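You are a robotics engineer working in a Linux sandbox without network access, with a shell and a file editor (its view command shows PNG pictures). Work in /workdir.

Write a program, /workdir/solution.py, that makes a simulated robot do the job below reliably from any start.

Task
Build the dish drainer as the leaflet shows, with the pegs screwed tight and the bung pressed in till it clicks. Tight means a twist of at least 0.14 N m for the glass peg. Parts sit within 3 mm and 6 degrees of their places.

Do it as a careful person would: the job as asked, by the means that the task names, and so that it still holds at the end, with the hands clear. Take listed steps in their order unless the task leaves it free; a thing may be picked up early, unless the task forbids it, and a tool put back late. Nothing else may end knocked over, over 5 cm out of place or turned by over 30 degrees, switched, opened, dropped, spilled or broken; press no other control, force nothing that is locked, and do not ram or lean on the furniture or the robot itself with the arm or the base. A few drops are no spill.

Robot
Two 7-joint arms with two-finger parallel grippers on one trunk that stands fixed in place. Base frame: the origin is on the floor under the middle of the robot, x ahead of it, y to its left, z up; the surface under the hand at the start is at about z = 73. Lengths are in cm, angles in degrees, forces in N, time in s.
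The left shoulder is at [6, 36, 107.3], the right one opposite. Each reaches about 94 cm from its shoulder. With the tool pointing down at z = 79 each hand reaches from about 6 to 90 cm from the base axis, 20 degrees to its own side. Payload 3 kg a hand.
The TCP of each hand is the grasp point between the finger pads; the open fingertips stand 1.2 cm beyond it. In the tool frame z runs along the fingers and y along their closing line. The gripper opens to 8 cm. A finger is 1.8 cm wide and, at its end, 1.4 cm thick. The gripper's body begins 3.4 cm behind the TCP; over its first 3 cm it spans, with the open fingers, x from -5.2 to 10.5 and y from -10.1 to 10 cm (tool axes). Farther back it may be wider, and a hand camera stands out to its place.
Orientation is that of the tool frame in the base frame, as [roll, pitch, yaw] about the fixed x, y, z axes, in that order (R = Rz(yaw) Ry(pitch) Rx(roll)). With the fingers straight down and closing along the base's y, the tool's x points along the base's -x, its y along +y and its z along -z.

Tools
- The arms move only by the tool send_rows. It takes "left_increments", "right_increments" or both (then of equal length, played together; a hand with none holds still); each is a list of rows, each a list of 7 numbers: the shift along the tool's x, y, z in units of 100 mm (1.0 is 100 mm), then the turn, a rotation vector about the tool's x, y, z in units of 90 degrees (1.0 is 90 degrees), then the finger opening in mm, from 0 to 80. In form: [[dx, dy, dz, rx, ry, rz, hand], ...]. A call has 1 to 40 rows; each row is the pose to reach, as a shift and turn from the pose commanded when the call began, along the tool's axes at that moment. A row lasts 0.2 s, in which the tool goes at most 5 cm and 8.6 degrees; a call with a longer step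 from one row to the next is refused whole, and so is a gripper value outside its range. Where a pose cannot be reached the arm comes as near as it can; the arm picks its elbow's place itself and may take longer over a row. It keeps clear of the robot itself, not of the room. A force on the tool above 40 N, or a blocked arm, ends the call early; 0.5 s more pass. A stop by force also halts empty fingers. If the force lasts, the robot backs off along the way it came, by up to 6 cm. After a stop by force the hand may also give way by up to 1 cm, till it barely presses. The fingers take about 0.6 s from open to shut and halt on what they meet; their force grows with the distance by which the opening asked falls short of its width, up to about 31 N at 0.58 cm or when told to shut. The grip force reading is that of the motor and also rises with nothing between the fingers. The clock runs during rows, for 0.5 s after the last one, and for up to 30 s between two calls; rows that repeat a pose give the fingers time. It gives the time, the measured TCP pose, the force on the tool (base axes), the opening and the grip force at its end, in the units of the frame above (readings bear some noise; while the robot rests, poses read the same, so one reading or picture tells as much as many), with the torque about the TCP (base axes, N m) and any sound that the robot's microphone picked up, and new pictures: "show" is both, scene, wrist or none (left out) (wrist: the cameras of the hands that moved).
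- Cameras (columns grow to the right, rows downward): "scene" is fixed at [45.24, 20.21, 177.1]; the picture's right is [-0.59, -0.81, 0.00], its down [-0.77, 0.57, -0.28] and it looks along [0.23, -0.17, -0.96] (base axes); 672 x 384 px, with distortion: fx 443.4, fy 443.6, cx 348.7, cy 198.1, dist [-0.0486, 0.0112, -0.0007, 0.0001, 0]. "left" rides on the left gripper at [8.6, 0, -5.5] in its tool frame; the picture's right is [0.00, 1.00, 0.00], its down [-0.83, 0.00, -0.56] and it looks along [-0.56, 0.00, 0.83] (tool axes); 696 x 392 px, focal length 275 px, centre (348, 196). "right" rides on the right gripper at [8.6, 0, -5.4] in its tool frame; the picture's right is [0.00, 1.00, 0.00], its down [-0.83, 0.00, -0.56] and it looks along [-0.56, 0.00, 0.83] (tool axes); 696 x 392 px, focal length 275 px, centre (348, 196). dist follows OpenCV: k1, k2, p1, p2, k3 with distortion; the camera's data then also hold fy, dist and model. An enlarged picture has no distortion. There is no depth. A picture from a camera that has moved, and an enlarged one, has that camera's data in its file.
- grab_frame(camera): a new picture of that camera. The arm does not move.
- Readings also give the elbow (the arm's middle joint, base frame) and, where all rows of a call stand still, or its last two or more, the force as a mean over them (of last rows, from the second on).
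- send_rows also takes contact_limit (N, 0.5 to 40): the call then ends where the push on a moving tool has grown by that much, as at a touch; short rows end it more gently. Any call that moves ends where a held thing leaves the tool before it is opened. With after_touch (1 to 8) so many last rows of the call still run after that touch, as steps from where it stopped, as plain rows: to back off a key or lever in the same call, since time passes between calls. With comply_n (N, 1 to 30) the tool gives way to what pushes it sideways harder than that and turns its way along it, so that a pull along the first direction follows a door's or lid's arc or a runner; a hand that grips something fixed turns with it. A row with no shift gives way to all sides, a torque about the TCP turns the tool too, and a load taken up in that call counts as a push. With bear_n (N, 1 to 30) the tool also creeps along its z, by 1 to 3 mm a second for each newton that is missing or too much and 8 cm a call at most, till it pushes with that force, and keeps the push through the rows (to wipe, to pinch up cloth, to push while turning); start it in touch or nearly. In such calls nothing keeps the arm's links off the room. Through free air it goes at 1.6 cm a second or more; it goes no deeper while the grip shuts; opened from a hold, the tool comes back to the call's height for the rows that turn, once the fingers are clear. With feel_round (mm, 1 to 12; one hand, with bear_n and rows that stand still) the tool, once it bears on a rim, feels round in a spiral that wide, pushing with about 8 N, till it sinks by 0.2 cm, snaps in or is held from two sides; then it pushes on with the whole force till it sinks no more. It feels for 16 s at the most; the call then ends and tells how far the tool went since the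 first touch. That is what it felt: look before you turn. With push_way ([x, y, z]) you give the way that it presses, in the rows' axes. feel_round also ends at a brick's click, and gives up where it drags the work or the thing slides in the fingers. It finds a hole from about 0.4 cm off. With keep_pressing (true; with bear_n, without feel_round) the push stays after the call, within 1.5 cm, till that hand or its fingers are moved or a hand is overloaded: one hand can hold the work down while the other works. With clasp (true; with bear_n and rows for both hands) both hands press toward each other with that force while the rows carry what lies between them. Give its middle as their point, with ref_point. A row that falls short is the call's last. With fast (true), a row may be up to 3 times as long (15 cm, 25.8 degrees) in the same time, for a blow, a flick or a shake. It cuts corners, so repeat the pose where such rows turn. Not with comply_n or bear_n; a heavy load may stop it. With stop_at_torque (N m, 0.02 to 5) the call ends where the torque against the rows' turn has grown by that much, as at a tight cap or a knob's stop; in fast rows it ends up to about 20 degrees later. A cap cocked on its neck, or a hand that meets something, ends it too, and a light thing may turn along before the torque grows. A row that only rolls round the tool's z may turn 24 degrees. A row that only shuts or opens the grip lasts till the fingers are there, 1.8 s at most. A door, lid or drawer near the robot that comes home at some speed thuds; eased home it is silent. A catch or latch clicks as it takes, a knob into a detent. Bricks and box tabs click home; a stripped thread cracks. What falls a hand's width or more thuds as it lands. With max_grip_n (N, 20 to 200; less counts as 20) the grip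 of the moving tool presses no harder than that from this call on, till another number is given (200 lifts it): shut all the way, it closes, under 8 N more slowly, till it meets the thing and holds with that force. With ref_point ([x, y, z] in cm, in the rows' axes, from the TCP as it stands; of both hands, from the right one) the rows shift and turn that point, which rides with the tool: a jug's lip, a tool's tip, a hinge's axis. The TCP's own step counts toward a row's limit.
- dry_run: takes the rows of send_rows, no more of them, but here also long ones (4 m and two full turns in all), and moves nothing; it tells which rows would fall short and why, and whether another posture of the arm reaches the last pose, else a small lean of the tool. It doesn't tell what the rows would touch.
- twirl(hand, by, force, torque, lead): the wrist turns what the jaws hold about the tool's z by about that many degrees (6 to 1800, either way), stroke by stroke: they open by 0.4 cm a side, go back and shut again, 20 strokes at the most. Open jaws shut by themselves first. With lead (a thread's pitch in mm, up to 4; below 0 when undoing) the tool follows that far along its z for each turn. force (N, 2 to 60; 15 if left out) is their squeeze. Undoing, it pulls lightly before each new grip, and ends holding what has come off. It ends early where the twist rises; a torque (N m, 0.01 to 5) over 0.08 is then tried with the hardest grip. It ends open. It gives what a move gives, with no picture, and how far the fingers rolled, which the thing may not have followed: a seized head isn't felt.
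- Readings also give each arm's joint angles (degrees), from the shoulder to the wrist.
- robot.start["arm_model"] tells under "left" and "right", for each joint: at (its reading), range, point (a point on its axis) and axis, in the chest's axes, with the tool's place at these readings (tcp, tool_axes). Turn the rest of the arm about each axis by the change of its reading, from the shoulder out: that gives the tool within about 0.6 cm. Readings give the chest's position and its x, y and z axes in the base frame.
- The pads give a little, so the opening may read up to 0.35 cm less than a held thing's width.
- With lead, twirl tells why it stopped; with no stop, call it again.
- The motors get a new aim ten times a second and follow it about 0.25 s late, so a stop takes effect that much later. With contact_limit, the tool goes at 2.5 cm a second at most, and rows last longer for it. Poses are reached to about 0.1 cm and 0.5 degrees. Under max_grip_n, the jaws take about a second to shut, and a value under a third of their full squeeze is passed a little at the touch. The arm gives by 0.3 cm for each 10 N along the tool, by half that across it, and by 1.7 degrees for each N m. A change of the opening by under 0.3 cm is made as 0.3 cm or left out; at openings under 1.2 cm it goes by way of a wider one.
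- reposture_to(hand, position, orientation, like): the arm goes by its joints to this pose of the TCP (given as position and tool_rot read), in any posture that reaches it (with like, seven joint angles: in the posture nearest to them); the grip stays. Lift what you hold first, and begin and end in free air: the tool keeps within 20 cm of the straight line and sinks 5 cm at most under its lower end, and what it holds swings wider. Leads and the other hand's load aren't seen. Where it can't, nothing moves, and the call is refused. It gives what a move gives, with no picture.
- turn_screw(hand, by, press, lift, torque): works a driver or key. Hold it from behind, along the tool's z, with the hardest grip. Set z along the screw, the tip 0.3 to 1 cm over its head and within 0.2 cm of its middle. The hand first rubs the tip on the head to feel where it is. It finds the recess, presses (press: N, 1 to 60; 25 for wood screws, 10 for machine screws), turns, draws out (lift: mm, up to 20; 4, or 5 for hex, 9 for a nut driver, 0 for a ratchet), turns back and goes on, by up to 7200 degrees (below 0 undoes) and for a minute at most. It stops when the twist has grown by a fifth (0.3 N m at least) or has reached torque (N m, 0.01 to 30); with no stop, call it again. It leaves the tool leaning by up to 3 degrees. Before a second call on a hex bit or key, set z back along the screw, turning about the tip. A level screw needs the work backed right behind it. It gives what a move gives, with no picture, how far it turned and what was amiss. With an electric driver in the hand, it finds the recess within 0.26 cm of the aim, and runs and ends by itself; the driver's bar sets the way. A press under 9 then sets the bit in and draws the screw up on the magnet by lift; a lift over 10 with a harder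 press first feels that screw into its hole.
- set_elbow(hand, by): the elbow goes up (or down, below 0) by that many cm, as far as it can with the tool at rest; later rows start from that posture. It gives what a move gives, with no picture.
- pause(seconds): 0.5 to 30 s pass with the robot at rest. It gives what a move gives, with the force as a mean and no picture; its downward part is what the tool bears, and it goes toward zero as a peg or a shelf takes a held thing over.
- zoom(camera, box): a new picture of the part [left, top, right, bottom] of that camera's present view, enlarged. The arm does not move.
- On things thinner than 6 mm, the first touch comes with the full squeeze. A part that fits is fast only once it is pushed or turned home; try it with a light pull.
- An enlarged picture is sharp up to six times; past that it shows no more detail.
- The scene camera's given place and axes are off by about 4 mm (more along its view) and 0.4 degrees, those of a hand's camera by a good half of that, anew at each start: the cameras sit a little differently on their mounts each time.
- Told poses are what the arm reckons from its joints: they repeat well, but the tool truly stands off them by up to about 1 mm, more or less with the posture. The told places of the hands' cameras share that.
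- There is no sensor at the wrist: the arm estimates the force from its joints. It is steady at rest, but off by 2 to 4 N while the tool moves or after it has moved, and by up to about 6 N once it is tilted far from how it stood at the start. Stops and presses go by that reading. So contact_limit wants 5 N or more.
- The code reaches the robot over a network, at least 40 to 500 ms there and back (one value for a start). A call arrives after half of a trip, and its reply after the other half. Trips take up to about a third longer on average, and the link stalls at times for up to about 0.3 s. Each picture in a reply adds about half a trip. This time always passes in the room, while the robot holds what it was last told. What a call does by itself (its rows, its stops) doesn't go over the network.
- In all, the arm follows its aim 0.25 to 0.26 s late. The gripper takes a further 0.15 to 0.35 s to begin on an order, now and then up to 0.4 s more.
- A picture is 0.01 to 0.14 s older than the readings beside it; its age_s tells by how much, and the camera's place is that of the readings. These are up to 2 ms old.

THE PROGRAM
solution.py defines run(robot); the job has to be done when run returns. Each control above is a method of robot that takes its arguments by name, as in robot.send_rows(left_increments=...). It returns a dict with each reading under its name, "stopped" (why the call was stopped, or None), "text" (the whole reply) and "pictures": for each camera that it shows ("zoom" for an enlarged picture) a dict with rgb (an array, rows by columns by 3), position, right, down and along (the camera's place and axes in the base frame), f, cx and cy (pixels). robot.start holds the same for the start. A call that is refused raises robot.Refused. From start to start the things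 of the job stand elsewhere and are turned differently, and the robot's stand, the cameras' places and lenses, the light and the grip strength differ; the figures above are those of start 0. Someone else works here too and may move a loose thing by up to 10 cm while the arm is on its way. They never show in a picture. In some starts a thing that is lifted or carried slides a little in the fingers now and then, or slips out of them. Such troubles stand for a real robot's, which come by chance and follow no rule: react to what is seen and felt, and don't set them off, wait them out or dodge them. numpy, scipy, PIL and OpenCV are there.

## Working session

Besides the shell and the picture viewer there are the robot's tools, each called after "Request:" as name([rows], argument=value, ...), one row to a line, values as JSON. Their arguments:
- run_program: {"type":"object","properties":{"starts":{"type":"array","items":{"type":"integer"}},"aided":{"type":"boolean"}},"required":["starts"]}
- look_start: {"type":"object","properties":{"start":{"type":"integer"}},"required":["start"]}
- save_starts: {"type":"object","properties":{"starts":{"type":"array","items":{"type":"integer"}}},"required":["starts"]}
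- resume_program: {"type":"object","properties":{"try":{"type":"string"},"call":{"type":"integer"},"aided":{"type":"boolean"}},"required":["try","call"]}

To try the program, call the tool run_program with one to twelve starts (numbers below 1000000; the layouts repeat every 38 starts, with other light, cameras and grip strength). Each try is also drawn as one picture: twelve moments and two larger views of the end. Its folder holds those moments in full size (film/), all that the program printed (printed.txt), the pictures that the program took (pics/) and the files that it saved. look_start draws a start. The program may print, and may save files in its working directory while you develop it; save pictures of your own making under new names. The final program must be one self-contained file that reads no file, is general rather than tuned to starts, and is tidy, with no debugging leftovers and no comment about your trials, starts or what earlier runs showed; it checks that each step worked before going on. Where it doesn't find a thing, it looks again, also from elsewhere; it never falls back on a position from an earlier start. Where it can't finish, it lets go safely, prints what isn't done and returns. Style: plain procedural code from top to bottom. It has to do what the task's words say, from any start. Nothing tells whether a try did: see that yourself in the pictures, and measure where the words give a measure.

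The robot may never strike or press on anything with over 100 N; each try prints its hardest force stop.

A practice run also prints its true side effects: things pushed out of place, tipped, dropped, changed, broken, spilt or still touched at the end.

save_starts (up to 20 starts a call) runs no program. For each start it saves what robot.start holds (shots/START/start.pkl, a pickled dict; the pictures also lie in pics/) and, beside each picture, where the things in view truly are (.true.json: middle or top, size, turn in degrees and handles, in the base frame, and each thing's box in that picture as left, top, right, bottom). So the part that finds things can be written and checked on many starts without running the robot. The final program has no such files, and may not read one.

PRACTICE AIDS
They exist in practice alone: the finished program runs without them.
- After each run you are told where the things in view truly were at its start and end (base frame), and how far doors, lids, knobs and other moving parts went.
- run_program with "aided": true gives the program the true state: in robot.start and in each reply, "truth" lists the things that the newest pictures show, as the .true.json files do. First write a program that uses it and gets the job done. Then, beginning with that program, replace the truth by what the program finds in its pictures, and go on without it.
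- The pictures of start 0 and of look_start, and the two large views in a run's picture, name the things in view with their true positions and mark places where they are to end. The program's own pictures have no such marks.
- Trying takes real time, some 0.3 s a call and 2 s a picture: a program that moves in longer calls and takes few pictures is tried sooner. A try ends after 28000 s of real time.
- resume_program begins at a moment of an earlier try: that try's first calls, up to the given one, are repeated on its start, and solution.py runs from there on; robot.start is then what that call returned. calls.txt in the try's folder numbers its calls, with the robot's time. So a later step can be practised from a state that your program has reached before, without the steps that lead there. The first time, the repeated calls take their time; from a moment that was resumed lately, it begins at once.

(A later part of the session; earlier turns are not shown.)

```bash
cd /workdir; cat src/50_plan.py src/60_handle.py
```

```text
# ---------------------------------------------------------------- choosing hands and grips

BACK = shift(0, 0, -3.0)  # the last stretch, along the fingers


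def grips_of(kind):
    """The tool poses, in the part's frame, at which the hand's body keeps clear of it; their spans, costs and points.

    A span is the part's width, the fingers' opening, and how much deeper they go if nothing stops them."""
    if kind not in S["grips"]:
        grips, points = [], filling(kind)
        flips = (0,) if KIT[kind]["twins"] > 2 else (0, 180)
        for point, closing, width, opening, widest, on_pad, cost in HOLDS[kind]:
            for slant, flip, (x, z) in itertools.product(np.arange(-172.5, 181, 7.5), flips, on_pad):
                if abs(slant) <= widest:
                    G = shift(*point) @ closing @ facing((0, 0, 0), flip, slant) @ shift(-x, 0, -z)
                    q = carry(inv(G), points)
                    if not any(np.any((q[:, 0] > xs[0] - 0.3) & (q[:, 0] < xs[1] + 0.3) & (np.abs(q[:, 1]) < ys[1] + 0.3)
                                      & (q[:, 2] < zs[1] + 0.4)) for xs, ys, zs in HAND_BOXES):
                        span = (width, opening, 0.35 * (on_pad is TIP))
                        grips.append((G, span, cost + min(abs(slant), 60) / 25 + 2 * np.hypot(x, z - 0.3), point))
        S["grips"][kind] = [np.array(column) for column in zip(*grips)]
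    return S["grips"][kind]


def access(kind, pose, heights, skew=0):
    """For each hand and grip, the cost of holding the part at this pose, and the best tool pose for it.

    With a skew the fingers come turned about the vertical, and turn the part as they shut."""
    grips, spans, _, points = grips_of(kind)
    poses = pose @ twins_of(kind)
    tools = turn("z", skew) @ poses[None] @ grips[:, None]
    pivots = np.einsum("tij,gj->gti", poses[:, :3, :3], points) + poses[:, :3, 3]
    tools[..., :3, 3] += pivots - carry(turn("z", skew), pivots)
    costs = np.full((2,) + tools.shape[:2], np.inf)
    for h, hand in enumerate(HANDS):
        steep = (tools[..., 2, 2] < -0.45) & (np.abs(tools[..., 2, 1]) < 0.5)
        T = tools[steep]
        costs[h][steep] = (strain(hand, T) + 0.3 * np.minimum(strain(hand, raised(T @ BACK, 6)), 10)
                           + (np.arccos(np.clip(-T[:, 2, 2], -1, 1)) / 0.6) ** 2)
        for opening in set(spans[:, 1]):
            pick = np.isfinite(costs[h]) & (spans[:, 1:2] == opening)
            if pick.any():
                free = np.minimum(*[room(hand, T, hand_points(opening), heights)
                                    for T in (tools[pick], tools[pick] @ BACK)])
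                costs[h][pick] += np.where(free < 0.08, np.inf, 3 * np.maximum(0.5 - free, 0))
    best = costs.argmin(2)
    return costs.min(2), tools[np.arange(len(grips)), best]


def lay_bys(part, heights):
    """Free poses in which the part can be set down between two grips."""
    kind = part["kind"]
    rests = {"rail": KIT["rail"]["rests"][:1 if part["pose"][2, 2] > 0.7 else 4],  # to roll it, it is stood on end
             "peg": KIT["peg"]["rests"][:1 if part["pose"][2, 2] > 0.7 else 2], "holder": KIT["holder"]["rests"][:3],
             "bung": [turn("y", tilt) for tilt in (0, 10, 90, 105)]}.get(kind, [])  # a tilted bung settles by itself
    spots = [(-21, -8), (-21, 8)] + [(-20, y) for y in (0, -16, 16)] + [(-28, y) for y in (-8, 8)]
    wide = cv2.dilate(heights, np.ones((13, 13), np.uint8))
    poses = []
    if kind == "divider" and abs(part["pose"][2, 2]) < 0.7:  # with its top over the board's edge it can be taken aslant
        flat = [S["board"] @ resting(kind, turn("y", -90) @ turn("z", 90), -11.6, y, 0) for y in (-20, -27, 30, 35)]
        return [T for T in flat if headroom(heights, carry(T, filling(kind))) > -0.05]
    for rest in rests:
        upright = rest[2, 2] > 0.999
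        for yaw in range(0, 360, 45) if not upright else (0,) if KIT[kind]["twins"] > 2 else (0, 60, 90, 120):
            level = S["board"][2, 3] - BOARD_THICKNESS
            here = [resting(kind, turn("z", yaw) @ rest, *carry(S["board"], (x, y, 0))[:2], level) for x, y in spots]
            poses += [T for T in here if level_at(wide, carry(T, filling(kind))).max() < level + 0.05][:7 if upright else 2]
    return poses


def route(part, goal, heights, detours=True):
    """The first leg of the best way to bring the part to the goal (None: to any lay-by), or None if there is none.

    A leg has the hand, the part's width, the tool poses at which it is taken and left, and the whole way's cost."""
    kind = part["kind"]
    grips, spans, grip_costs, _ = grips_of(kind)
    most = {"bung": 40, "hoop": 20}.get(kind, 0)
    for skew in sorted(range(-most, most + 1, 10), key=abs):
        places, options = [part["pose"]], [access(kind, part["pose"], heights, skew)]
        if np.isfinite(options[0][0]).any():
            break
    else:
        return None
    if goal is not None:  # a peg is turned by the wrist, a hoop is set in with its bar deep between the pads
        unfit = {"peg": np.abs(grips[:, 2, 2]) < 0.999,
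                 "hoop": (spans[:, 2] > 0) & (goal[2, 2] > 0.999)}.get(kind, False)
        cost, tools = access(kind, goal, heights)
        places.append(goal)
        options.append((cost + np.where(unfit, np.inf, grip_costs), tools))
    if goal is None or (detours and (skew or np.min(options[0][0] + options[1][0] + grip_costs) > 5)):
        places += lay_bys(part, heights)
        options += [access(kind, pose, heights) for pose in places[len(options):]]
    costs = np.array([cost + 3 * (k > 1 and 0.1 < abs(places[k][2, 2]) < 0.99) for k, (cost, _) in enumerate(options)])
    legs = np.array([np.min(cost + costs + grip_costs, axis=(1, 2)) for cost in costs]) + 4
    if skew and goal is not None and goal[2, 2] > 0.999:
        legs[0, 1] = np.inf
    to_go = np.where(np.arange(len(places)) == 1, 0, np.inf) if goal is not None else np.zeros(len(places))
    for _ in range(3):
        to_go = np.minimum(to_go, np.min(legs + to_go, axis=1))
    if len(places) < 2 or not np.isfinite(legs[0, 1:] + to_go[1:]).any():
        return None
    k = 1 + np.argmin(legs[0, 1:] + to_go[1:])
    h, g = np.unravel_index(np.argmin(costs[0] + costs[k] + grip_costs), costs[0].shape)
    return {"hand": HANDS[h], "grip": grips[g], "span": spans[g] + (0.007 * abs(skew), 0, 0),
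            "take": options[0][1][h, g], "leave": options[k][1][h, g],
            "last": goal is not None and k == 1, "cost": legs[0, k] + to_go[k]}


# ---------------------------------------------------------------- taking and leaving

def in_front(view, part):
    """The pieces of other parts that are nearer to the camera than this one."""
    distance = np.linalg.norm(centre_of(part) - eye(view)[:3, 3])
    return [piece for piece in silhouettes(part) if np.linalg.norm(piece.mean(0) - eye(view)[:3, 3]) < distance]


def holding(hand):
    """Whether the fingers are still as far apart as the part is wide; if not, the part counts as lost."""
    part = S["held"].get(hand)
    if part and reading(hand, "width") < max(part["width"] - 0.45, 0.15):
        note("LOST", part["kind"], S["reply"]["stopped"])  # dbg
        part.update(seen=tool(hand)[:3, 3] * (1, 1, 0) + UP * S["board"][2, 3], pose=None)
        del S["held"][hand]
    return hand in S["held"]


def back_off(hand, opening=None):
    """Draws the open fingers away from what they were round."""
    if opening is not None:
        grip(hand, opening)
    back = tool(hand) @ BACK
    send(hand, line(hand, tool(hand), back, 1.5) + line(hand, back, raised(back, 5)))


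def take(part, leg, lift=3):
    """Looks at the part once more, grips it and lifts it. Returns whether the hand holds it."""
    hand, kind = leg["hand"], part["kind"]
    width, opening, deeper = leg["span"]
    bring_in(hand, raised(leg["take"] @ BACK, 5), opening)
    view = look(hand, np.vstack(pieces_of(part)), 2.0)
    pivot = shift(*centre_of(part)) @ turn("z", heading(part["pose"][:3, 0]))
    spread = (0.5, 0.5, 0.02, 1.0 if kind == "hoop" else 0.2, 0.2, 3)
    pose, quality = fit(KIT[kind], part["pose"], [view], spread, 0.7, pivot, in_front(view, part))
    note("take", kind, hand, "q%.2f" % quality, as_six(inv(part["pose"]) @ pose), pose[:3, 3])  # dbg
    if quality < (0.35 if kind == "hoop" else 0.5):
        part["pose"] = None
        return False
    moved, T = apart(kind, pose, part["pose"]), pose @ inv(part["pose"]) @ leg["take"]
    part["pose"], part["seen"] = pose, carry(pose, middle_of(kind))
    if moved > 0.8:
        return False
    move(hand, T @ BACK)
    move(hand, T @ shift(0, 0, deeper), step=0.3 if deeper else 0.5, contact_limit=8)
    if deeper:
        ease(hand)
    miss = as_six(inv(T) @ tool(hand))
    if np.linalg.norm(miss[:3] - (0, 0, deeper / 2)) < 0.45 and -0.35 < grip(hand, 0) - width < 0.25:
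        S["held"][hand] = part
        part.update(in_hand=inv(leg["grip"] @ nudge(miss * (1, 0, 1, 0, 1, 0))), home=T @ inv(leg["grip"]))
        part.update(width=width, opening=opening)
        move(hand, raised(tool(hand), lift), step=0.8)
        return holding(hand)
    back_off(hand, opening)
    part["pose"] = None
    return False


def check_grip(hand, view):
    """Finds from the view how the part now lies between the fingers: as it was taken, or slid.

    Returns whether it shows that clearly enough to be fitted."""
    part = S["held"][hand]
    shape, pose = KIT[part["kind"]], view["tool"] @ part["in_hand"]
    roll, pitch = {"hoop": (2, 1), "peg": (0.2, 0.2)}.get(part["kind"], (0.3, 1))
    found, quality = fit(shape, pose, [view], (0.04, 0.02, 0.04, roll, 0.6 * pitch, 0.3), 0.3, view["tool"])
    note("in hand", part["kind"], "q%.2f" % quality, as_six(inv(view["tool"]) @ found @ inv(part["in_hand"])))  # dbg
    for drop in (0, 0.6, 1.2) if quality < 0.9 else ():
        start = pose if not drop else view["tool"] @ shift(*-drop * view["tool"][2, :3] * (1, 0, 1)) @ part["in_hand"]
        slid, better = fit(shape, start, [view], (0.1, 0.02, 0.2, roll, 3 * pitch, 0.3), 0.7, view["tool"])
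        note("   slid?", "q%.2f" % better, as_six(inv(view["tool"]) @ slid @ inv(part["in_hand"]))) if better > quality + 0.03 else 0  # dbg
        if better > quality + 0.12:
            found, quality = slid, better - 0.1
    if quality > 0.35:
        part["in_hand"] = inv(view["tool"]) @ found
    return quality > (0.2 if part["kind"] == "bung" else 0.4)


def let_go(hand):
    part = S["held"].pop(hand)
    part["pose"] = tool(hand) @ part["in_hand"]
    part["seen"] = centre_of(part)
    if part["kind"] == "hoop":  # it comes to rest between the fingers before they open wide
        send(hand, [tool(hand)] * 5, 0.95)
    back_off(hand, part["opening"])


def set_down(hand, target):
    """Stands the held part on the table, at this pose."""
    part = S["held"][hand]
    travel(hand, raised(target, 3) @ inv(part["in_hand"]))
    if holding(hand):
        part["sure"] = check_grip(hand, snap(hand)) and part["kind"] != "bung"
        T = target @ inv(part["in_hand"])
        if move(hand, raised(T, 0.6), step=0.5, contact_limit=8):
            move(hand, raised(T, -0.15), step=0.15, contact_limit=6)
    if holding(hand):
        let_go(hand)
        part["pose"] = target


def put_back(hand):
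    """Sets the held part down on a free spot of the table if the hand reaches one, else where it came from."""
    part, heights = S["held"][hand], surroundings()
    places = [T @ twin for T in lay_bys(part, heights) for twin in twins_of(part["kind"])]
    tools = np.array([T @ inv(part["in_hand"]) for T in places + [part["home"]]])
    costs = strain(hand, tools) + 20 * (1 + tools[:, 2, 2])
    costs[room(hand, tools, hand_points(part["opening"]), heights) < 0.1] = np.inf
    costs[-1] = 20
    set_down(hand, tools[np.argmin(costs)] @ part["in_hand"])


def drag(part):
    """Lays the fingertips on a part that is hemmed in and draws it to where it can be gripped, if there is a way."""
    kind, heights, options = part["kind"], surroundings(part), []
    points = carry(part["pose"], filling(kind))
    crest = points[points[:, 2] > points[:, 2].max() - 0.25]
    top = crest[np.argmin(np.linalg.norm(crest - crest.mean(0), axis=1))] + 1.2 * UP
    tools = np.array([facing(top, yaw, lean) for yaw in range(-180, 180, 15) for lean in (0, -20, 20)])
    bare = surroundings(part, grow=0)
    for way in circle(3.0, 0, 12):
        before, after = headroom(bare, points), min(headroom(bare, points + share * way) for share in (0.5, 1))
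        if after > min(before, 0) - 0.2:
            effort = np.min(access(kind, shift(*way) @ part["pose"], heights)[0])
            for hand in HANDS:
                free = np.minimum(*[room(hand, T, hand_points(0), heights) for T in (tools, shift(*way) @ tools)])
                costs = strain(hand, tools) + 30 * (1 + tools[:, 2, 2]) + np.where(free < 0.2, np.inf, 0)
                options.append((effort + costs.min(), hand, tools[costs.argmin()], way))
    cost, hand, T, way = min(options, key=lambda option: option[0], default=(np.inf,) * 4)
    note("drag", kind, cost, hand, way)  # dbg
    if cost < np.inf:
        T = shift(*-0.2 * way) @ T
        bring_in(hand, raised(T, 4), 0.0)
        move(hand, raised(T, 0.8))
        lower(hand, T[2, 3] - 0.3)
        send(hand, line(hand, tool(hand), shift(*way) @ tool(hand), 0.25), bear_n=5)
        back_off(hand)
        part.update(seen=centre_of(part) + way / 2, sure=False)
    return cost < np.inf


def bring(part, pose):
    """Fetches the part and sets it down at this pose. Returns whether it was let go there."""
    got = fetch([part], pose)
    if got:
        set_down(*got)
    return bool(got) and part["pose"] is not None


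def hang_up(hoop, goal):
    """Lays the bar of a hoop that can't go straight to its holes across the holder's rim, where it swings upright.

    Returns whether there was a way to try that."""
    if hoop["kind"] != "hoop" or goal[2, 2] < 0.999:
        return False
    holder = next(part for part in S["parts"] if part["kind"] == "holder")
    heights = surroundings(holder, grow=45)
    spots = [S["board"] @ shift(-25, y, -BOARD_THICKNESS) @ turn("z", 90) for y in (0, 12, -12)]
    spot = min(spots, key=lambda T: round(float(level_at(heights, T[:3, 3]))))

    def on_rim(tilt):
        return spot @ shift(0, 0, 9.25) @ turn("z", 90) @ turn("x", tilt) @ shift(0, 0, -8.23)

    poses = [on_rim(way * np.clip(angle(hoop["pose"][:3, 2], UP), 5, 100)) for way in (1, -1)]
    costs = [(route(hoop, T, surroundings(hoop)) or {"cost": np.inf})["cost"] for T in poses]
    if min(costs) == np.inf:
        return False
    if (holder["pose"] is None or apart("holder", holder["pose"], spot) > 0.5) and not bring(holder, spot):
        return False
    if bring(hoop, poses[np.argmin(costs)]):
        S["reply"] = S["robot"].pause(seconds=30)
        S["calls"] += 1  # dbg
        hoop.update(pose=on_rim(0), seen=carry(on_rim(0), middle_of("hoop")), sure=True)
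    return True


def clear_way(part):
    """Moves aside the loose part that most hinders the hand at this one. Returns whether there was one."""
    def effort(*gone):
        return np.min(access(part["kind"], part["pose"], surroundings(part, *gone))[0] + grips_of(part["kind"])[2])

    def distance(neighbour):
        return np.linalg.norm(centre_of(neighbour) - centre_of(part))

    loose = [p for p in standing(part) if not p["fitted"] and p["kind"] not in SLOTS and distance(p) < 16]
    if effort() < np.inf or effort(*loose) == np.inf:
        return False
    for neighbour in sorted(loose, key=lambda p: (effort(p), distance(p))):
        leg = route(neighbour, None, surroundings(neighbour))
        note("clear way", neighbour["kind"], centre_of(neighbour), leg is not None)  # dbg
        if leg:
            if take(neighbour, leg):
                set_down(leg["hand"], leg["leave"] @ inv(leg["grip"]))
            return True
    return False


def in_the_way(part):
    """Whether the part lies on the base or in front of it."""
    x, y, _ = carry(inv(S["base"]), centre_of(part))
    return x < 12 and abs(y) < 19


def astray(part):
    return in_the_way(part) or (part["kind"] == "hoop" and part["pose"][2, 2] < 0.99)


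def fetch(parts, goal):
    """Gets one of these like parts into a hand that can bring it to the goal.

    Returns the hand and the part's pose to be, or None."""
    missing = set()
    for _ in range(14):
        for k, part in enumerate(parts):
            if part["pose"] is not None and not part["sure"]:
                inspect(part)
            if part["pose"] is None and k not in missing and not locate(part):
                missing.add(k)
        loose = [part for part in parts if part["pose"] is not None]
        loose.sort(key=lambda p: (not astray(p), (route(p, goal, surroundings(p), False) or {"cost": 99})["cost"]))
        for part in loose:
            leg = route(part, goal, surroundings(part))
            if leg or (astray(part) and hang_up(part, goal)) or (in_the_way(part) and drag(part)):
                break
        else:
            if not any(clear_way(part) or hang_up(part, goal) or drag(part) for part in loose):
                return None
        if leg:
            note("leg", part["kind"], leg["hand"], "%.1f" % leg["cost"], leg["last"], lean_and_yaw(leg["hand"], leg["take"]), lean_and_yaw(leg["hand"], leg["leave"]))  # dbg
        if leg and take(part, leg):
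            if leg["last"]:
                return leg["hand"], leg["leave"] @ inv(leg["grip"])
            set_down(leg["hand"], leg["leave"] @ inv(leg["grip"]))
    return None
```

```bash
cd /workdir; cat src/70_fit.py src/80_run.py src/90_dbg.py src/91_dev.py efull.py
```

```text
# ---------------------------------------------------------------- fitting

# how deep each part goes into its place, how far short of that it may seem to stay, and the push that ends it
FITS = {"rail": (STUD_TOP - BOSS_TOP, 0.3, 12), "peg": (0.5, 0.3, 0), "hoop": (1.4, 0.35, 10),
        "bung": (0.8, 0.65, 27), "holder": (1.15, 0.45, 0), "divider": (8.6, 0.5, 0)}
THREAD, PITCH, TIGHT = 0.4, 0.1, 0.25  # a peg's travel on its stud; the twist asked, with a margin, in N m


def base_moved(base):
    for part in S["parts"]:
        if part["fitted"]:
            part["pose"] = base @ inv(S["base"]) @ part["pose"]
    S["base"] = base


def seek_base(hand):
    """Looks for the base from above. Returns whether it was found."""
    for yaw, distance in ((0, 36), (40, 42), (-40, 42)):
        bring_in(hand, viewpoint(hand, S["base"][:3, 3], distance, yaw * side_of(hand), 8))
        base = find_base(snap(hand))
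        if base is not None:
            base_moved(base)
            return True
    return False


def follow_base(view, hiding):
    """Corrects the base's pose from a view at close range. Returns whether it was where it was thought to be."""
    base, quality = fit(BASE, S["base"], [view], (0.1, 0.1, 0.02, 0, 0, 0.2), 0.45, None, silhouettes() + hiding)
    note("base q%.2f" % quality, as_six(inv(S["base"]) @ base), as_six(inv(S["board"]) @ base))  # dbg
    if quality > 0.6:
        base_moved(base)
    return quality > 0.6


def socket(kind, view, hiding):
    """The base's pose as told by the edges right at the place for this kind of part, and how well they show."""
    hosts = [part for part in standing() if part["fitted"]
             and part["kind"] == {"peg": "rail", "hoop": "rail", "divider": "holder"}.get(kind)]
    rims = {"bung": [DRAIN_RIM], "holder": [FRAME_RIM]}.get(kind, []) + [
        (carry(inv(S["base"]) @ part["pose"], rim), way, material)
        for part in hosts for rim, way, material in KIT[part["kind"]]["rims"]]
    pivot = S["base"] @ shift(*np.vstack([rim for rim, _, _ in rims] or [UP]).mean(0))
    base, quality = fit({"pieces": [], "rims": rims}, S["base"], [view], (0.06, 0.06, 0, 0, 0, 0.1), 0.3, pivot,
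                        silhouettes(*hosts) + hiding)
    note("socket q%.2f" % quality, as_six(inv(pivot) @ base @ inv(S["base"]) @ pivot))  # dbg
    return base if quality > 0.5 else S["base"], quality


def sight(hand, goal, height):
    """Hovers over the goal and looks at the held part and the base. Returns the tool pose that fits the part."""
    for sought in (False, True):
        part = S["held"][hand]
        travel(hand, raised(S["base"] @ goal, height) @ inv(part["in_hand"]))
        if not holding(hand):
            return None
        view = snap(hand)
        if not check_grip(hand, view):
            return None
        hiding = pieces_of(dict(part, pose=view["tool"] @ part["in_hand"]))
        there = follow_base(view, hiding)
        base, quality = socket(part["kind"], view, hiding)
        if there or sought or quality > 0.8:
            return base @ goal @ inv(part["in_hand"])
        if not seek_base(hand) or not holding(hand):
            break
    return None


def line_up(hand, T):
    """Brings the held part, with the tool at T, as near to its place as the arm allows."""
    part = S["held"].get(hand)
    corners = carry(part["in_hand"], corners_of(part["kind"])) if part else np.zeros((1, 3))
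    for _ in range(3):
        move(hand, T, step=1.0)
        if np.linalg.norm((carry(T, corners) - carry(tool(hand), corners))[:, :2], axis=1).max() < 0.08:
            break


def wiggle(hand, T, phase):
    """Bears lightly on the held part and stirs it about the place of T, so that it finds its way in."""
    here = shift(*(T - tool(hand))[:2, 3] / 2, 0) @ tool(hand)
    poses = []
    for k in range(1, 25):
        radius, a = 0.28 * np.sin(np.pi * k / 24), k + phase
        poses.append(shift(radius * np.cos(a), radius * np.sin(a), 0) @ here @ turn("z", 2.5 * radius * np.sin(1.7 * a)))
    send(hand, poses, bear_n=6, push_way=[float(x) for x in -tool(hand)[2, :3]])
    ease(hand)


def lower(hand, level):
    """Goes down a little past this level, or till the held part meets something."""
    way = tool(hand)[2, 3] - level + 0.4
    move(hand, raised(tool(hand), -way), step=0.15 if way < 5 else 0.25, contact_limit=7)


def corner_first(hand, T):
    """Dips a corner of the holder into the frame, slides it into the frame's corner, and lets the rest follow."""
    corner = shift(*carry(T @ S["held"][hand]["in_hand"], (0, 0, 0))) @ S["base"] @ shift(-4.2, 2.8, 0)
    corner[:3, 3] -= S["base"][:3, 3]
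    tilt = nudge([0, 0, 0, -4, -3, 0])

    def held(inward, height, lean):
        return corner @ shift(inward, -inward, height) @ lean @ inv(corner) @ T

    depth = FITS["holder"][0]
    line_up(hand, held(0.35, depth + 0.3, tilt))
    lower(hand, held(0, depth - 0.35, tilt)[2, 3])
    height = tool(hand)[2, 3] - held(0, 0, tilt)[2, 3]
    note("insert corner dipped %.2f" % (depth - height))  # dbg
    move(hand, held(-0.25, height + 0.03, tilt), step=0.15, contact_limit=10)
    lower(hand, held(0, 0.4, tilt)[2, 3])
    height = tool(hand)[2, 3] - held(0, 0, tilt)[2, 3]
    note("insert corner dipped %.2f" % (depth - height))  # dbg
    move(hand, held(-0.1, height + 0.1, UPRIGHT), step=0.2, contact_limit=10)


def insert(hand, goal):
    """Lowers the held part into its place, stirring it where it catches. Returns whether it went in."""
    kind = S["held"][hand]["kind"]
    depth, slack, force = FITS[kind]
    clicks = S["clicks"]
    for _ in range(3):
        T = sight(hand, goal, depth + 1.5)
        if T is None:
            return False

        def short():
            return tool(hand)[2, 3] - T[2, 3]

        if kind == "holder":
            corner_first(hand, T)
        else:
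            line_up(hand, raised(T, depth + 0.3))
        for phase in range(4):
            if phase:
                wiggle(hand, T, 2 * phase)
                note("insert wiggled", "short %.2f" % short())  # dbg
            if short() > (slack if phase else 0) and (phase == 0 or kind in ("rail", "divider")):
                lower(hand, T[2, 3])
            note("insert", kind, "short %.2f" % short(), "of", depth)  # dbg
            if force and (short() < slack or kind == "bung"):
                push(hand, force, max(short(), 0))
                note("insert pushed", "short %.2f" % short(), S["clicks"])  # dbg
            if not holding(hand):
                return False
            if short() < slack or S["clicks"] > clicks or (kind == "bung" and phase == 2):
                return True
        move(hand, raised(T, depth + 1.5), step=0.8)
        if not holding(hand):
            return False
    return False


def press_home(hand, part):
    """Presses on the bung with the closed fingertips. Returns whether it clicked or went all the way down."""
    clicks, top = S["clicks"], carry(part["pose"], (0, 0, 2.2 + 1.15))
    tools = np.array([facing(top, yaw, lean) for yaw in range(-180, 180, 10) for lean in (0, -8, 8)])
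    free = room(hand, tools, hand_points(0), surroundings(part))
    T = tools[np.argmin(strain(hand, tools) + 10 * np.maximum(0.7 - free, 0) + 100 * (1 + tools[:, 2, 2]))]
    travel(hand, raised(T, 2.5), 0.0)
    for force in (31, 36):
        if S["clicks"] == clicks:
            line_up(hand, raised(T, 1.1))
            push(hand, force, 1.1)
    short = tool(hand)[2, 3] - T[2, 3]
    note("pressed home", "short %.2f" % short, S["clicks"] - clicks)  # dbg
    back_off(hand)
    return S["clicks"] > clicks or abs(short) < 0.18


def screw(hand):
    """Turns the peg between the fingers till it is tight. Returns whether the twist rose to what was asked."""
    for _ in range(4):
        S["reply"] = S["robot"].twirl(hand=hand, by=1800, force=15, torque=TIGHT, lead=10 * PITCH)
        told(hand, 0, "twirl", tool(hand))  # dbg
        why = S["reply"]["stopped"] or ""
        slip = re.search(r"at about ([\d.]+) N m", why)
        if "torque asked" in why or (slip and float(slip[1]) > 0.7 * TIGHT):
            return True
        if "nothing" in why:
            break
    return False


def screw_again(peg):
    """Grips a peg anew where it stands on its stud and turns it on. Returns whether it is tight."""
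    place = inv(S["base"]) @ peg["pose"]
    for _ in range(3):
        leg = route(peg, peg["pose"], surroundings(peg), False)
        if leg is None:
            break
        tight = take(peg, leg, 0) and screw(leg["hand"])
        if leg["hand"] in S["held"]:
            let_go(leg["hand"])
        peg["pose"] = S["base"] @ place
        if tight:
            return True
        seek_base(leg["hand"])
    return False


def as_seen(part, views, proud=0.0):
    """The pose of a part in its place as the views show it, sunk or leaning, and how well it shows."""
    kind, place = part["kind"], raised(part["pose"], proud)
    sunk = [carry(place, np.minimum(corners, (99, 99, FITS[kind][0]))) for corners, _ in KIT[kind]["pieces"]
            if kind in ("hoop", "divider") and corners[:, 2].min() < FITS[kind][0]]
    spread = (0.03, 0.03, 0.2, 1.5, 0.2, 0.3) if kind == "hoop" else (0.03, 0.03, 0.2, 0.5, 0.5, 0.5)
    pose, quality = fit(KIT[kind], place, views, spread, 0.8, place, in_front(views[0], part) + sunk)
    note("in place", kind, "q%.2f" % quality, as_six(inv(place) @ pose))  # dbg
    return pose, quality


def in_place(part, hand, proud=0.0):
    """Looks whether the part sits in its place: at once, and in doubt again from several sides."""
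    def sits(views):
        pose, quality = as_seen(part, views, proud)
        off = as_six(inv(part["pose"]) @ pose)
        return quality > 0.5 and np.hypot(*off[:2]) < 0.4 and off[2] < proud + 0.3 and np.linalg.norm(off[3:]) < 6

    view = snap(hand)
    follow_base(view, [])
    if sits([view]):
        return True
    seek_base(hand)
    return sum(sits([view]) for view in look_around(centre_of(part), 24, 9, hand)) > 1


def install(kind, goal):
    """Fetches a part of this kind and fits it at the goal, a pose in the base's frame. Returns whether it sits."""
    parts = [part for part in S["parts"] if part["kind"] == kind and not part["fitted"]]
    for _ in range(5):
        got = fetch(parts, S["base"] @ goal)
        if got is None:
            return False
        hand, turned = got[0], inv(S["base"]) @ got[1]
        part, clicks = S["held"][hand], S["clicks"]
        if insert(hand, turned):
            tight = kind == "peg" and screw(hand)
            let_go(hand)
            part["pose"], part["fitted"] = S["base"] @ raised(turned, -THREAD * (kind == "peg")), True
            if tight or S["clicks"] > clicks:
                in_place(part, hand)  # dbg
                return True
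            if in_place(part, hand, {"peg": 0.25, "bung": 0.55}.get(kind, 0)):
                if kind == "peg":
                    return screw_again(part)
                if kind != "bung" or press_home(hand, part):
                    return True
            part["pose"], part["fitted"] = None, False
        elif holding(hand):
            put_back(hand)
    return False


def straighten(hoop, pose):
    """Sets the fingers astride a leaning hoop and slowly pushes its top till it stands upright in its holes."""
    costs, tools = access("hoop", hoop["pose"], surroundings(hoop))
    h, g = np.unravel_index(np.argmin(costs + grips_of("hoop")[2]), costs.shape)
    hand, upright = HANDS[h], raised(tools[h, g], 0.2)
    aside = (pose @ inv(hoop["pose"]) @ upright - upright)[:3, 3] * (1, 1, 0)
    leaning = shift(*aside) @ upright
    bring_in(hand, raised(leaning, 4), 1.25)
    line_up(hand, raised(leaning, 1.6))
    if move(hand, leaning, step=0.3, contact_limit=6) or tool(hand)[2, 3] < leaning[2, 3] + 0.3:
        move(hand, shift(*-0.2 * unit(aside)) @ upright, step=0.1)
        move(hand, upright, step=0.1)
    back_off(hand)


def hoops_upright():
    """Looks along the fitted hoops and straightens those that lean. Returns whether all stand upright."""
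    hoops = [part for part in S["parts"] if part["kind"] == "hoop" and part["fitted"]]
    for attempt in range(5):
        target = np.mean([centre_of(hoop) for hoop in hoops], 0)
        views = [viewpoint(hand, target, 26, heading(S["base"][:3, 0]), 8) for hand in HANDS]
        h = np.argmin([strain(hand, T) + 2 * (hand == "right") for hand, T in zip(HANDS, views)])
        bring_in(HANDS[h], views[h], 8.0)
        view = snap(HANDS[h])
        follow_base(view, [])
        seen = [(hoop, *as_seen(hoop, [view])) for hoop in hoops]
        leaning = [(hoop, pose) for hoop, pose, quality in seen if quality > 0.5 and angle(pose[:3, 2], UP) > 1.9]
        if not leaning or attempt == 4:
            return not leaning
        for hoop, pose in leaning:
            straighten(hoop, pose)


def draw_nearer():
    """Pulls the base a little toward the robot if a stud lies too far off for an upright hand."""
    def out_of_reach(by):
        tops = [carry(S["base"], (STUD_X - by, y, RAIL_TOP + 7.7)) for y in STUD_Y]
        return any(min(strain(hand, facing(top)) for hand in HANDS) > 1.2 for top in tops)

    by = next((by for by in np.arange(0, 4.6, 0.3) if not out_of_reach(by)), 4.6)
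    if by:
        behind_rim = S["base"] @ facing((-7.4, 0, TRAY_FLOOR + 1.5))
        hand = min(HANDS, key=lambda h: strain(h, behind_rim))
        bring_in(hand, raised(behind_rim, 4), 5.0)
        move(hand, behind_rim, step=0.5, contact_limit=7)
        move(hand, tool(hand) @ shift(by + 0.7, 0, 0), step=0.4, contact_limit=20)
        move(hand, tool(hand) @ shift(-0.5, 0, 0))
        back_off(hand)
        base_moved(S["base"] @ shift(-by, 0, 0))
        seek_base(hand)


def get_ready():
    """Finds the base, learns how the cameras sit and notes where the parts lie. Returns whether that went well."""
    S["board"] = S["base"] = shift(70, 0, 74)
    S["parts"] = [{"kind": kind, "pose": None, "seen": None, "fitted": False, "sure": False}
                  for kind in KIT for _ in range(KIT[kind]["count"])]
    move("left", facing((53, 43, 103)))
    move("right", facing((54, -5, 110)))
    base = find_base(snap("right"))
    if base is not None:
        S["base"] = base
    elif not seek_base("right"):
        return False
    S["board"], S["mapped"], bases = S["base"], True, []
    for hand in ("right", "left"):
        base, quality = learn_camera(hand)
        if quality < 0.9 and seek_base(hand):
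            base, quality = learn_camera(hand)
        if quality < 0.6:
            return False
        bases.append(as_six(base) * (1, 1, 1, 0, 0, 1))
        S["board"] = S["base"] = nudge(np.mean(bases, 0))
        survey(hand, (1, 28 * side_of(hand), 0))
    for part in S["parts"]:
        part["sure"] = part["kind"] != "bung"
    return True


def steps():
    """The leaflet's steps: each part's kind and its pose in the base's frame as it is put in."""
    middle = np.mean(STUD_Y)
    return ([("rail", shift(x, middle, BOSS_TOP) @ turn("z", 90)) for x in (STUD_X, -STUD_X)]
            + [("peg", shift(x, y, RAIL_TOP + THREAD)) for x in (STUD_X, -STUD_X) for y in STUD_Y]
            + [("hoop", shift(0, middle + y, RAIL_TOP - FITS["hoop"][0])) for y in HOOP_HOLES]
            + [("bung", shift(*DRAIN[:2], DRAIN[2] - FITS["bung"][0])), ("holder", shift(*FRAME, TRAY_FLOOR)),
               ("divider", shift(*FRAME, TRAY_FLOOR + 0.4) @ turn("z", 90))])


def build(to_do):
    """Works the steps off the list. Returns what stopped it, or None."""
    if not get_ready():
        return "the base was not found"
    checkpoint("ready")  # dbg
    draw_nearer()
    while to_do:
        kind, goal = to_do[0]
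        if not install(kind, goal):
            return f"the next {kind} could not be found or fitted"
        to_do.pop(0)
        if kind == "hoop":
            hoops_upright()
        note("STEP", 13 - len(to_do), kind); checkpoint("s%d" % (13 - len(to_do)))  # dbg
    return None if hoops_upright() else "a hoop still leans"


def clear_hands():
    for hand in HANDS:
        if holding(hand):
            put_back(hand)
        park(hand)


def run(robot):
    wake(robot)
    to_do = steps()
    try:
        trouble = build(to_do)
    except robot.Refused as refusal:
        trouble = f"a move was refused: {refusal}"
    if trouble:
        print(f"Not finished: {trouble}. Still to fit: {', '.join(kind for kind, _ in to_do) or 'nothing'}.")
    else:
        print("The dish drainer is built.")
    clear_hands()
import os, pickle, time, traceback  # dbg
np.set_printoptions(precision=2, suppress=True, linewidth=220)  # dbg
def note(*a):  # dbg
    if S.get("logfile") == "-": return print(*a)  # dbg
    with open(S.get("logfile", "log.txt"), "a") as f: print(S.get("reply", {}).get("time_s", ""), "#%d" % S.get("calls", 0), *a, file=f)  # dbg
def draw(view, pairs, T):  # dbg
    im = view.setdefault("dbg", np.ascontiguousarray(np.clip(view["rgb"] * 190 / S["white"][view["hand"]][1], 0, 255).astype(np.uint8)[:, :, ::-1]))  # dbg
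    for p, r in zip(project(view, carry(T, pairs[0])), misses(view, pairs, T)):  # dbg
        cv2.circle(im, (int(round(p[0])), int(round(p[1]))), 1, (0, 255, 0) if abs(r) < 1.5 else (0, 0, 255), -1)  # dbg
    if "tag" in view: cv2.imwrite(view["tag"] + ".jpg", im)  # dbg
def keep(view):  # dbg
    S["calls"] = S.get("calls", 0) + 1; S["pics"] = S.get("pics", 2) + 1  # dbg
    view["tag"] = "d%04d" % S["calls"]; note("pic", view["hand"], view["tag"], "f%.0f" % view["f"], "w", view["width"])  # dbg
def told(hand, n, options, A):  # dbg
    S["calls"] = S.get("calls", 0) + 1; r = S["reply"]; T = tool(hand)  # dbg
    more = " | ".join(l for l in r["text"].split("\n") if not l.startswith(("left_", "right_", "chest", "time_s", "stops so far", "force stops so", "hardest press")) and "joints allow" not in l)  # dbg
    if isinstance(options, dict): options = " ".join("%s=%s" % (k[:7], v) for k, v in options.items() if k != "push_way")  # dbg
    note("  ", hand[0], n, T[:3, 3], "y%.0f t%.0f" % (heading(-T[:3, 0]), angle(-UP, T[:3, 2])), "e", T[:3, 3] - A[:3, 3], Rotation.from_matrix(T[:3, :3] @ A[:3, :3].T).as_rotvec(degrees=True).round(1), "F", reading(hand, "contact_force"), "T", reading(hand, "torque"), "w", reading(hand, "width"), "q", np.r_[reading(hand, "joint angles"), reading(hand, "elbow")].round(0).astype(int), options or "", more)  # dbg
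def checkpoint(name):  # dbg
    note("CHECKPOINT", name, "call", S["calls"])  # dbg
    pickle.dump({k: v for k, v in S.items() if k not in ("robot", "reply", "grips")}, open("cp_%s.pkl" % name, "wb"))  # dbg
def restore(robot, blob):  # dbg
    import base64, zlib  # dbg
    S.update(pickle.loads(zlib.decompress(base64.b64decode(blob))), robot=robot, reply=robot.start, grips={})  # dbg
_run=run
def run(robot):
    try: _run(robot)
    except Exception:
        note(traceback.format_exc()); print(traceback.format_exc()[-200:])
```

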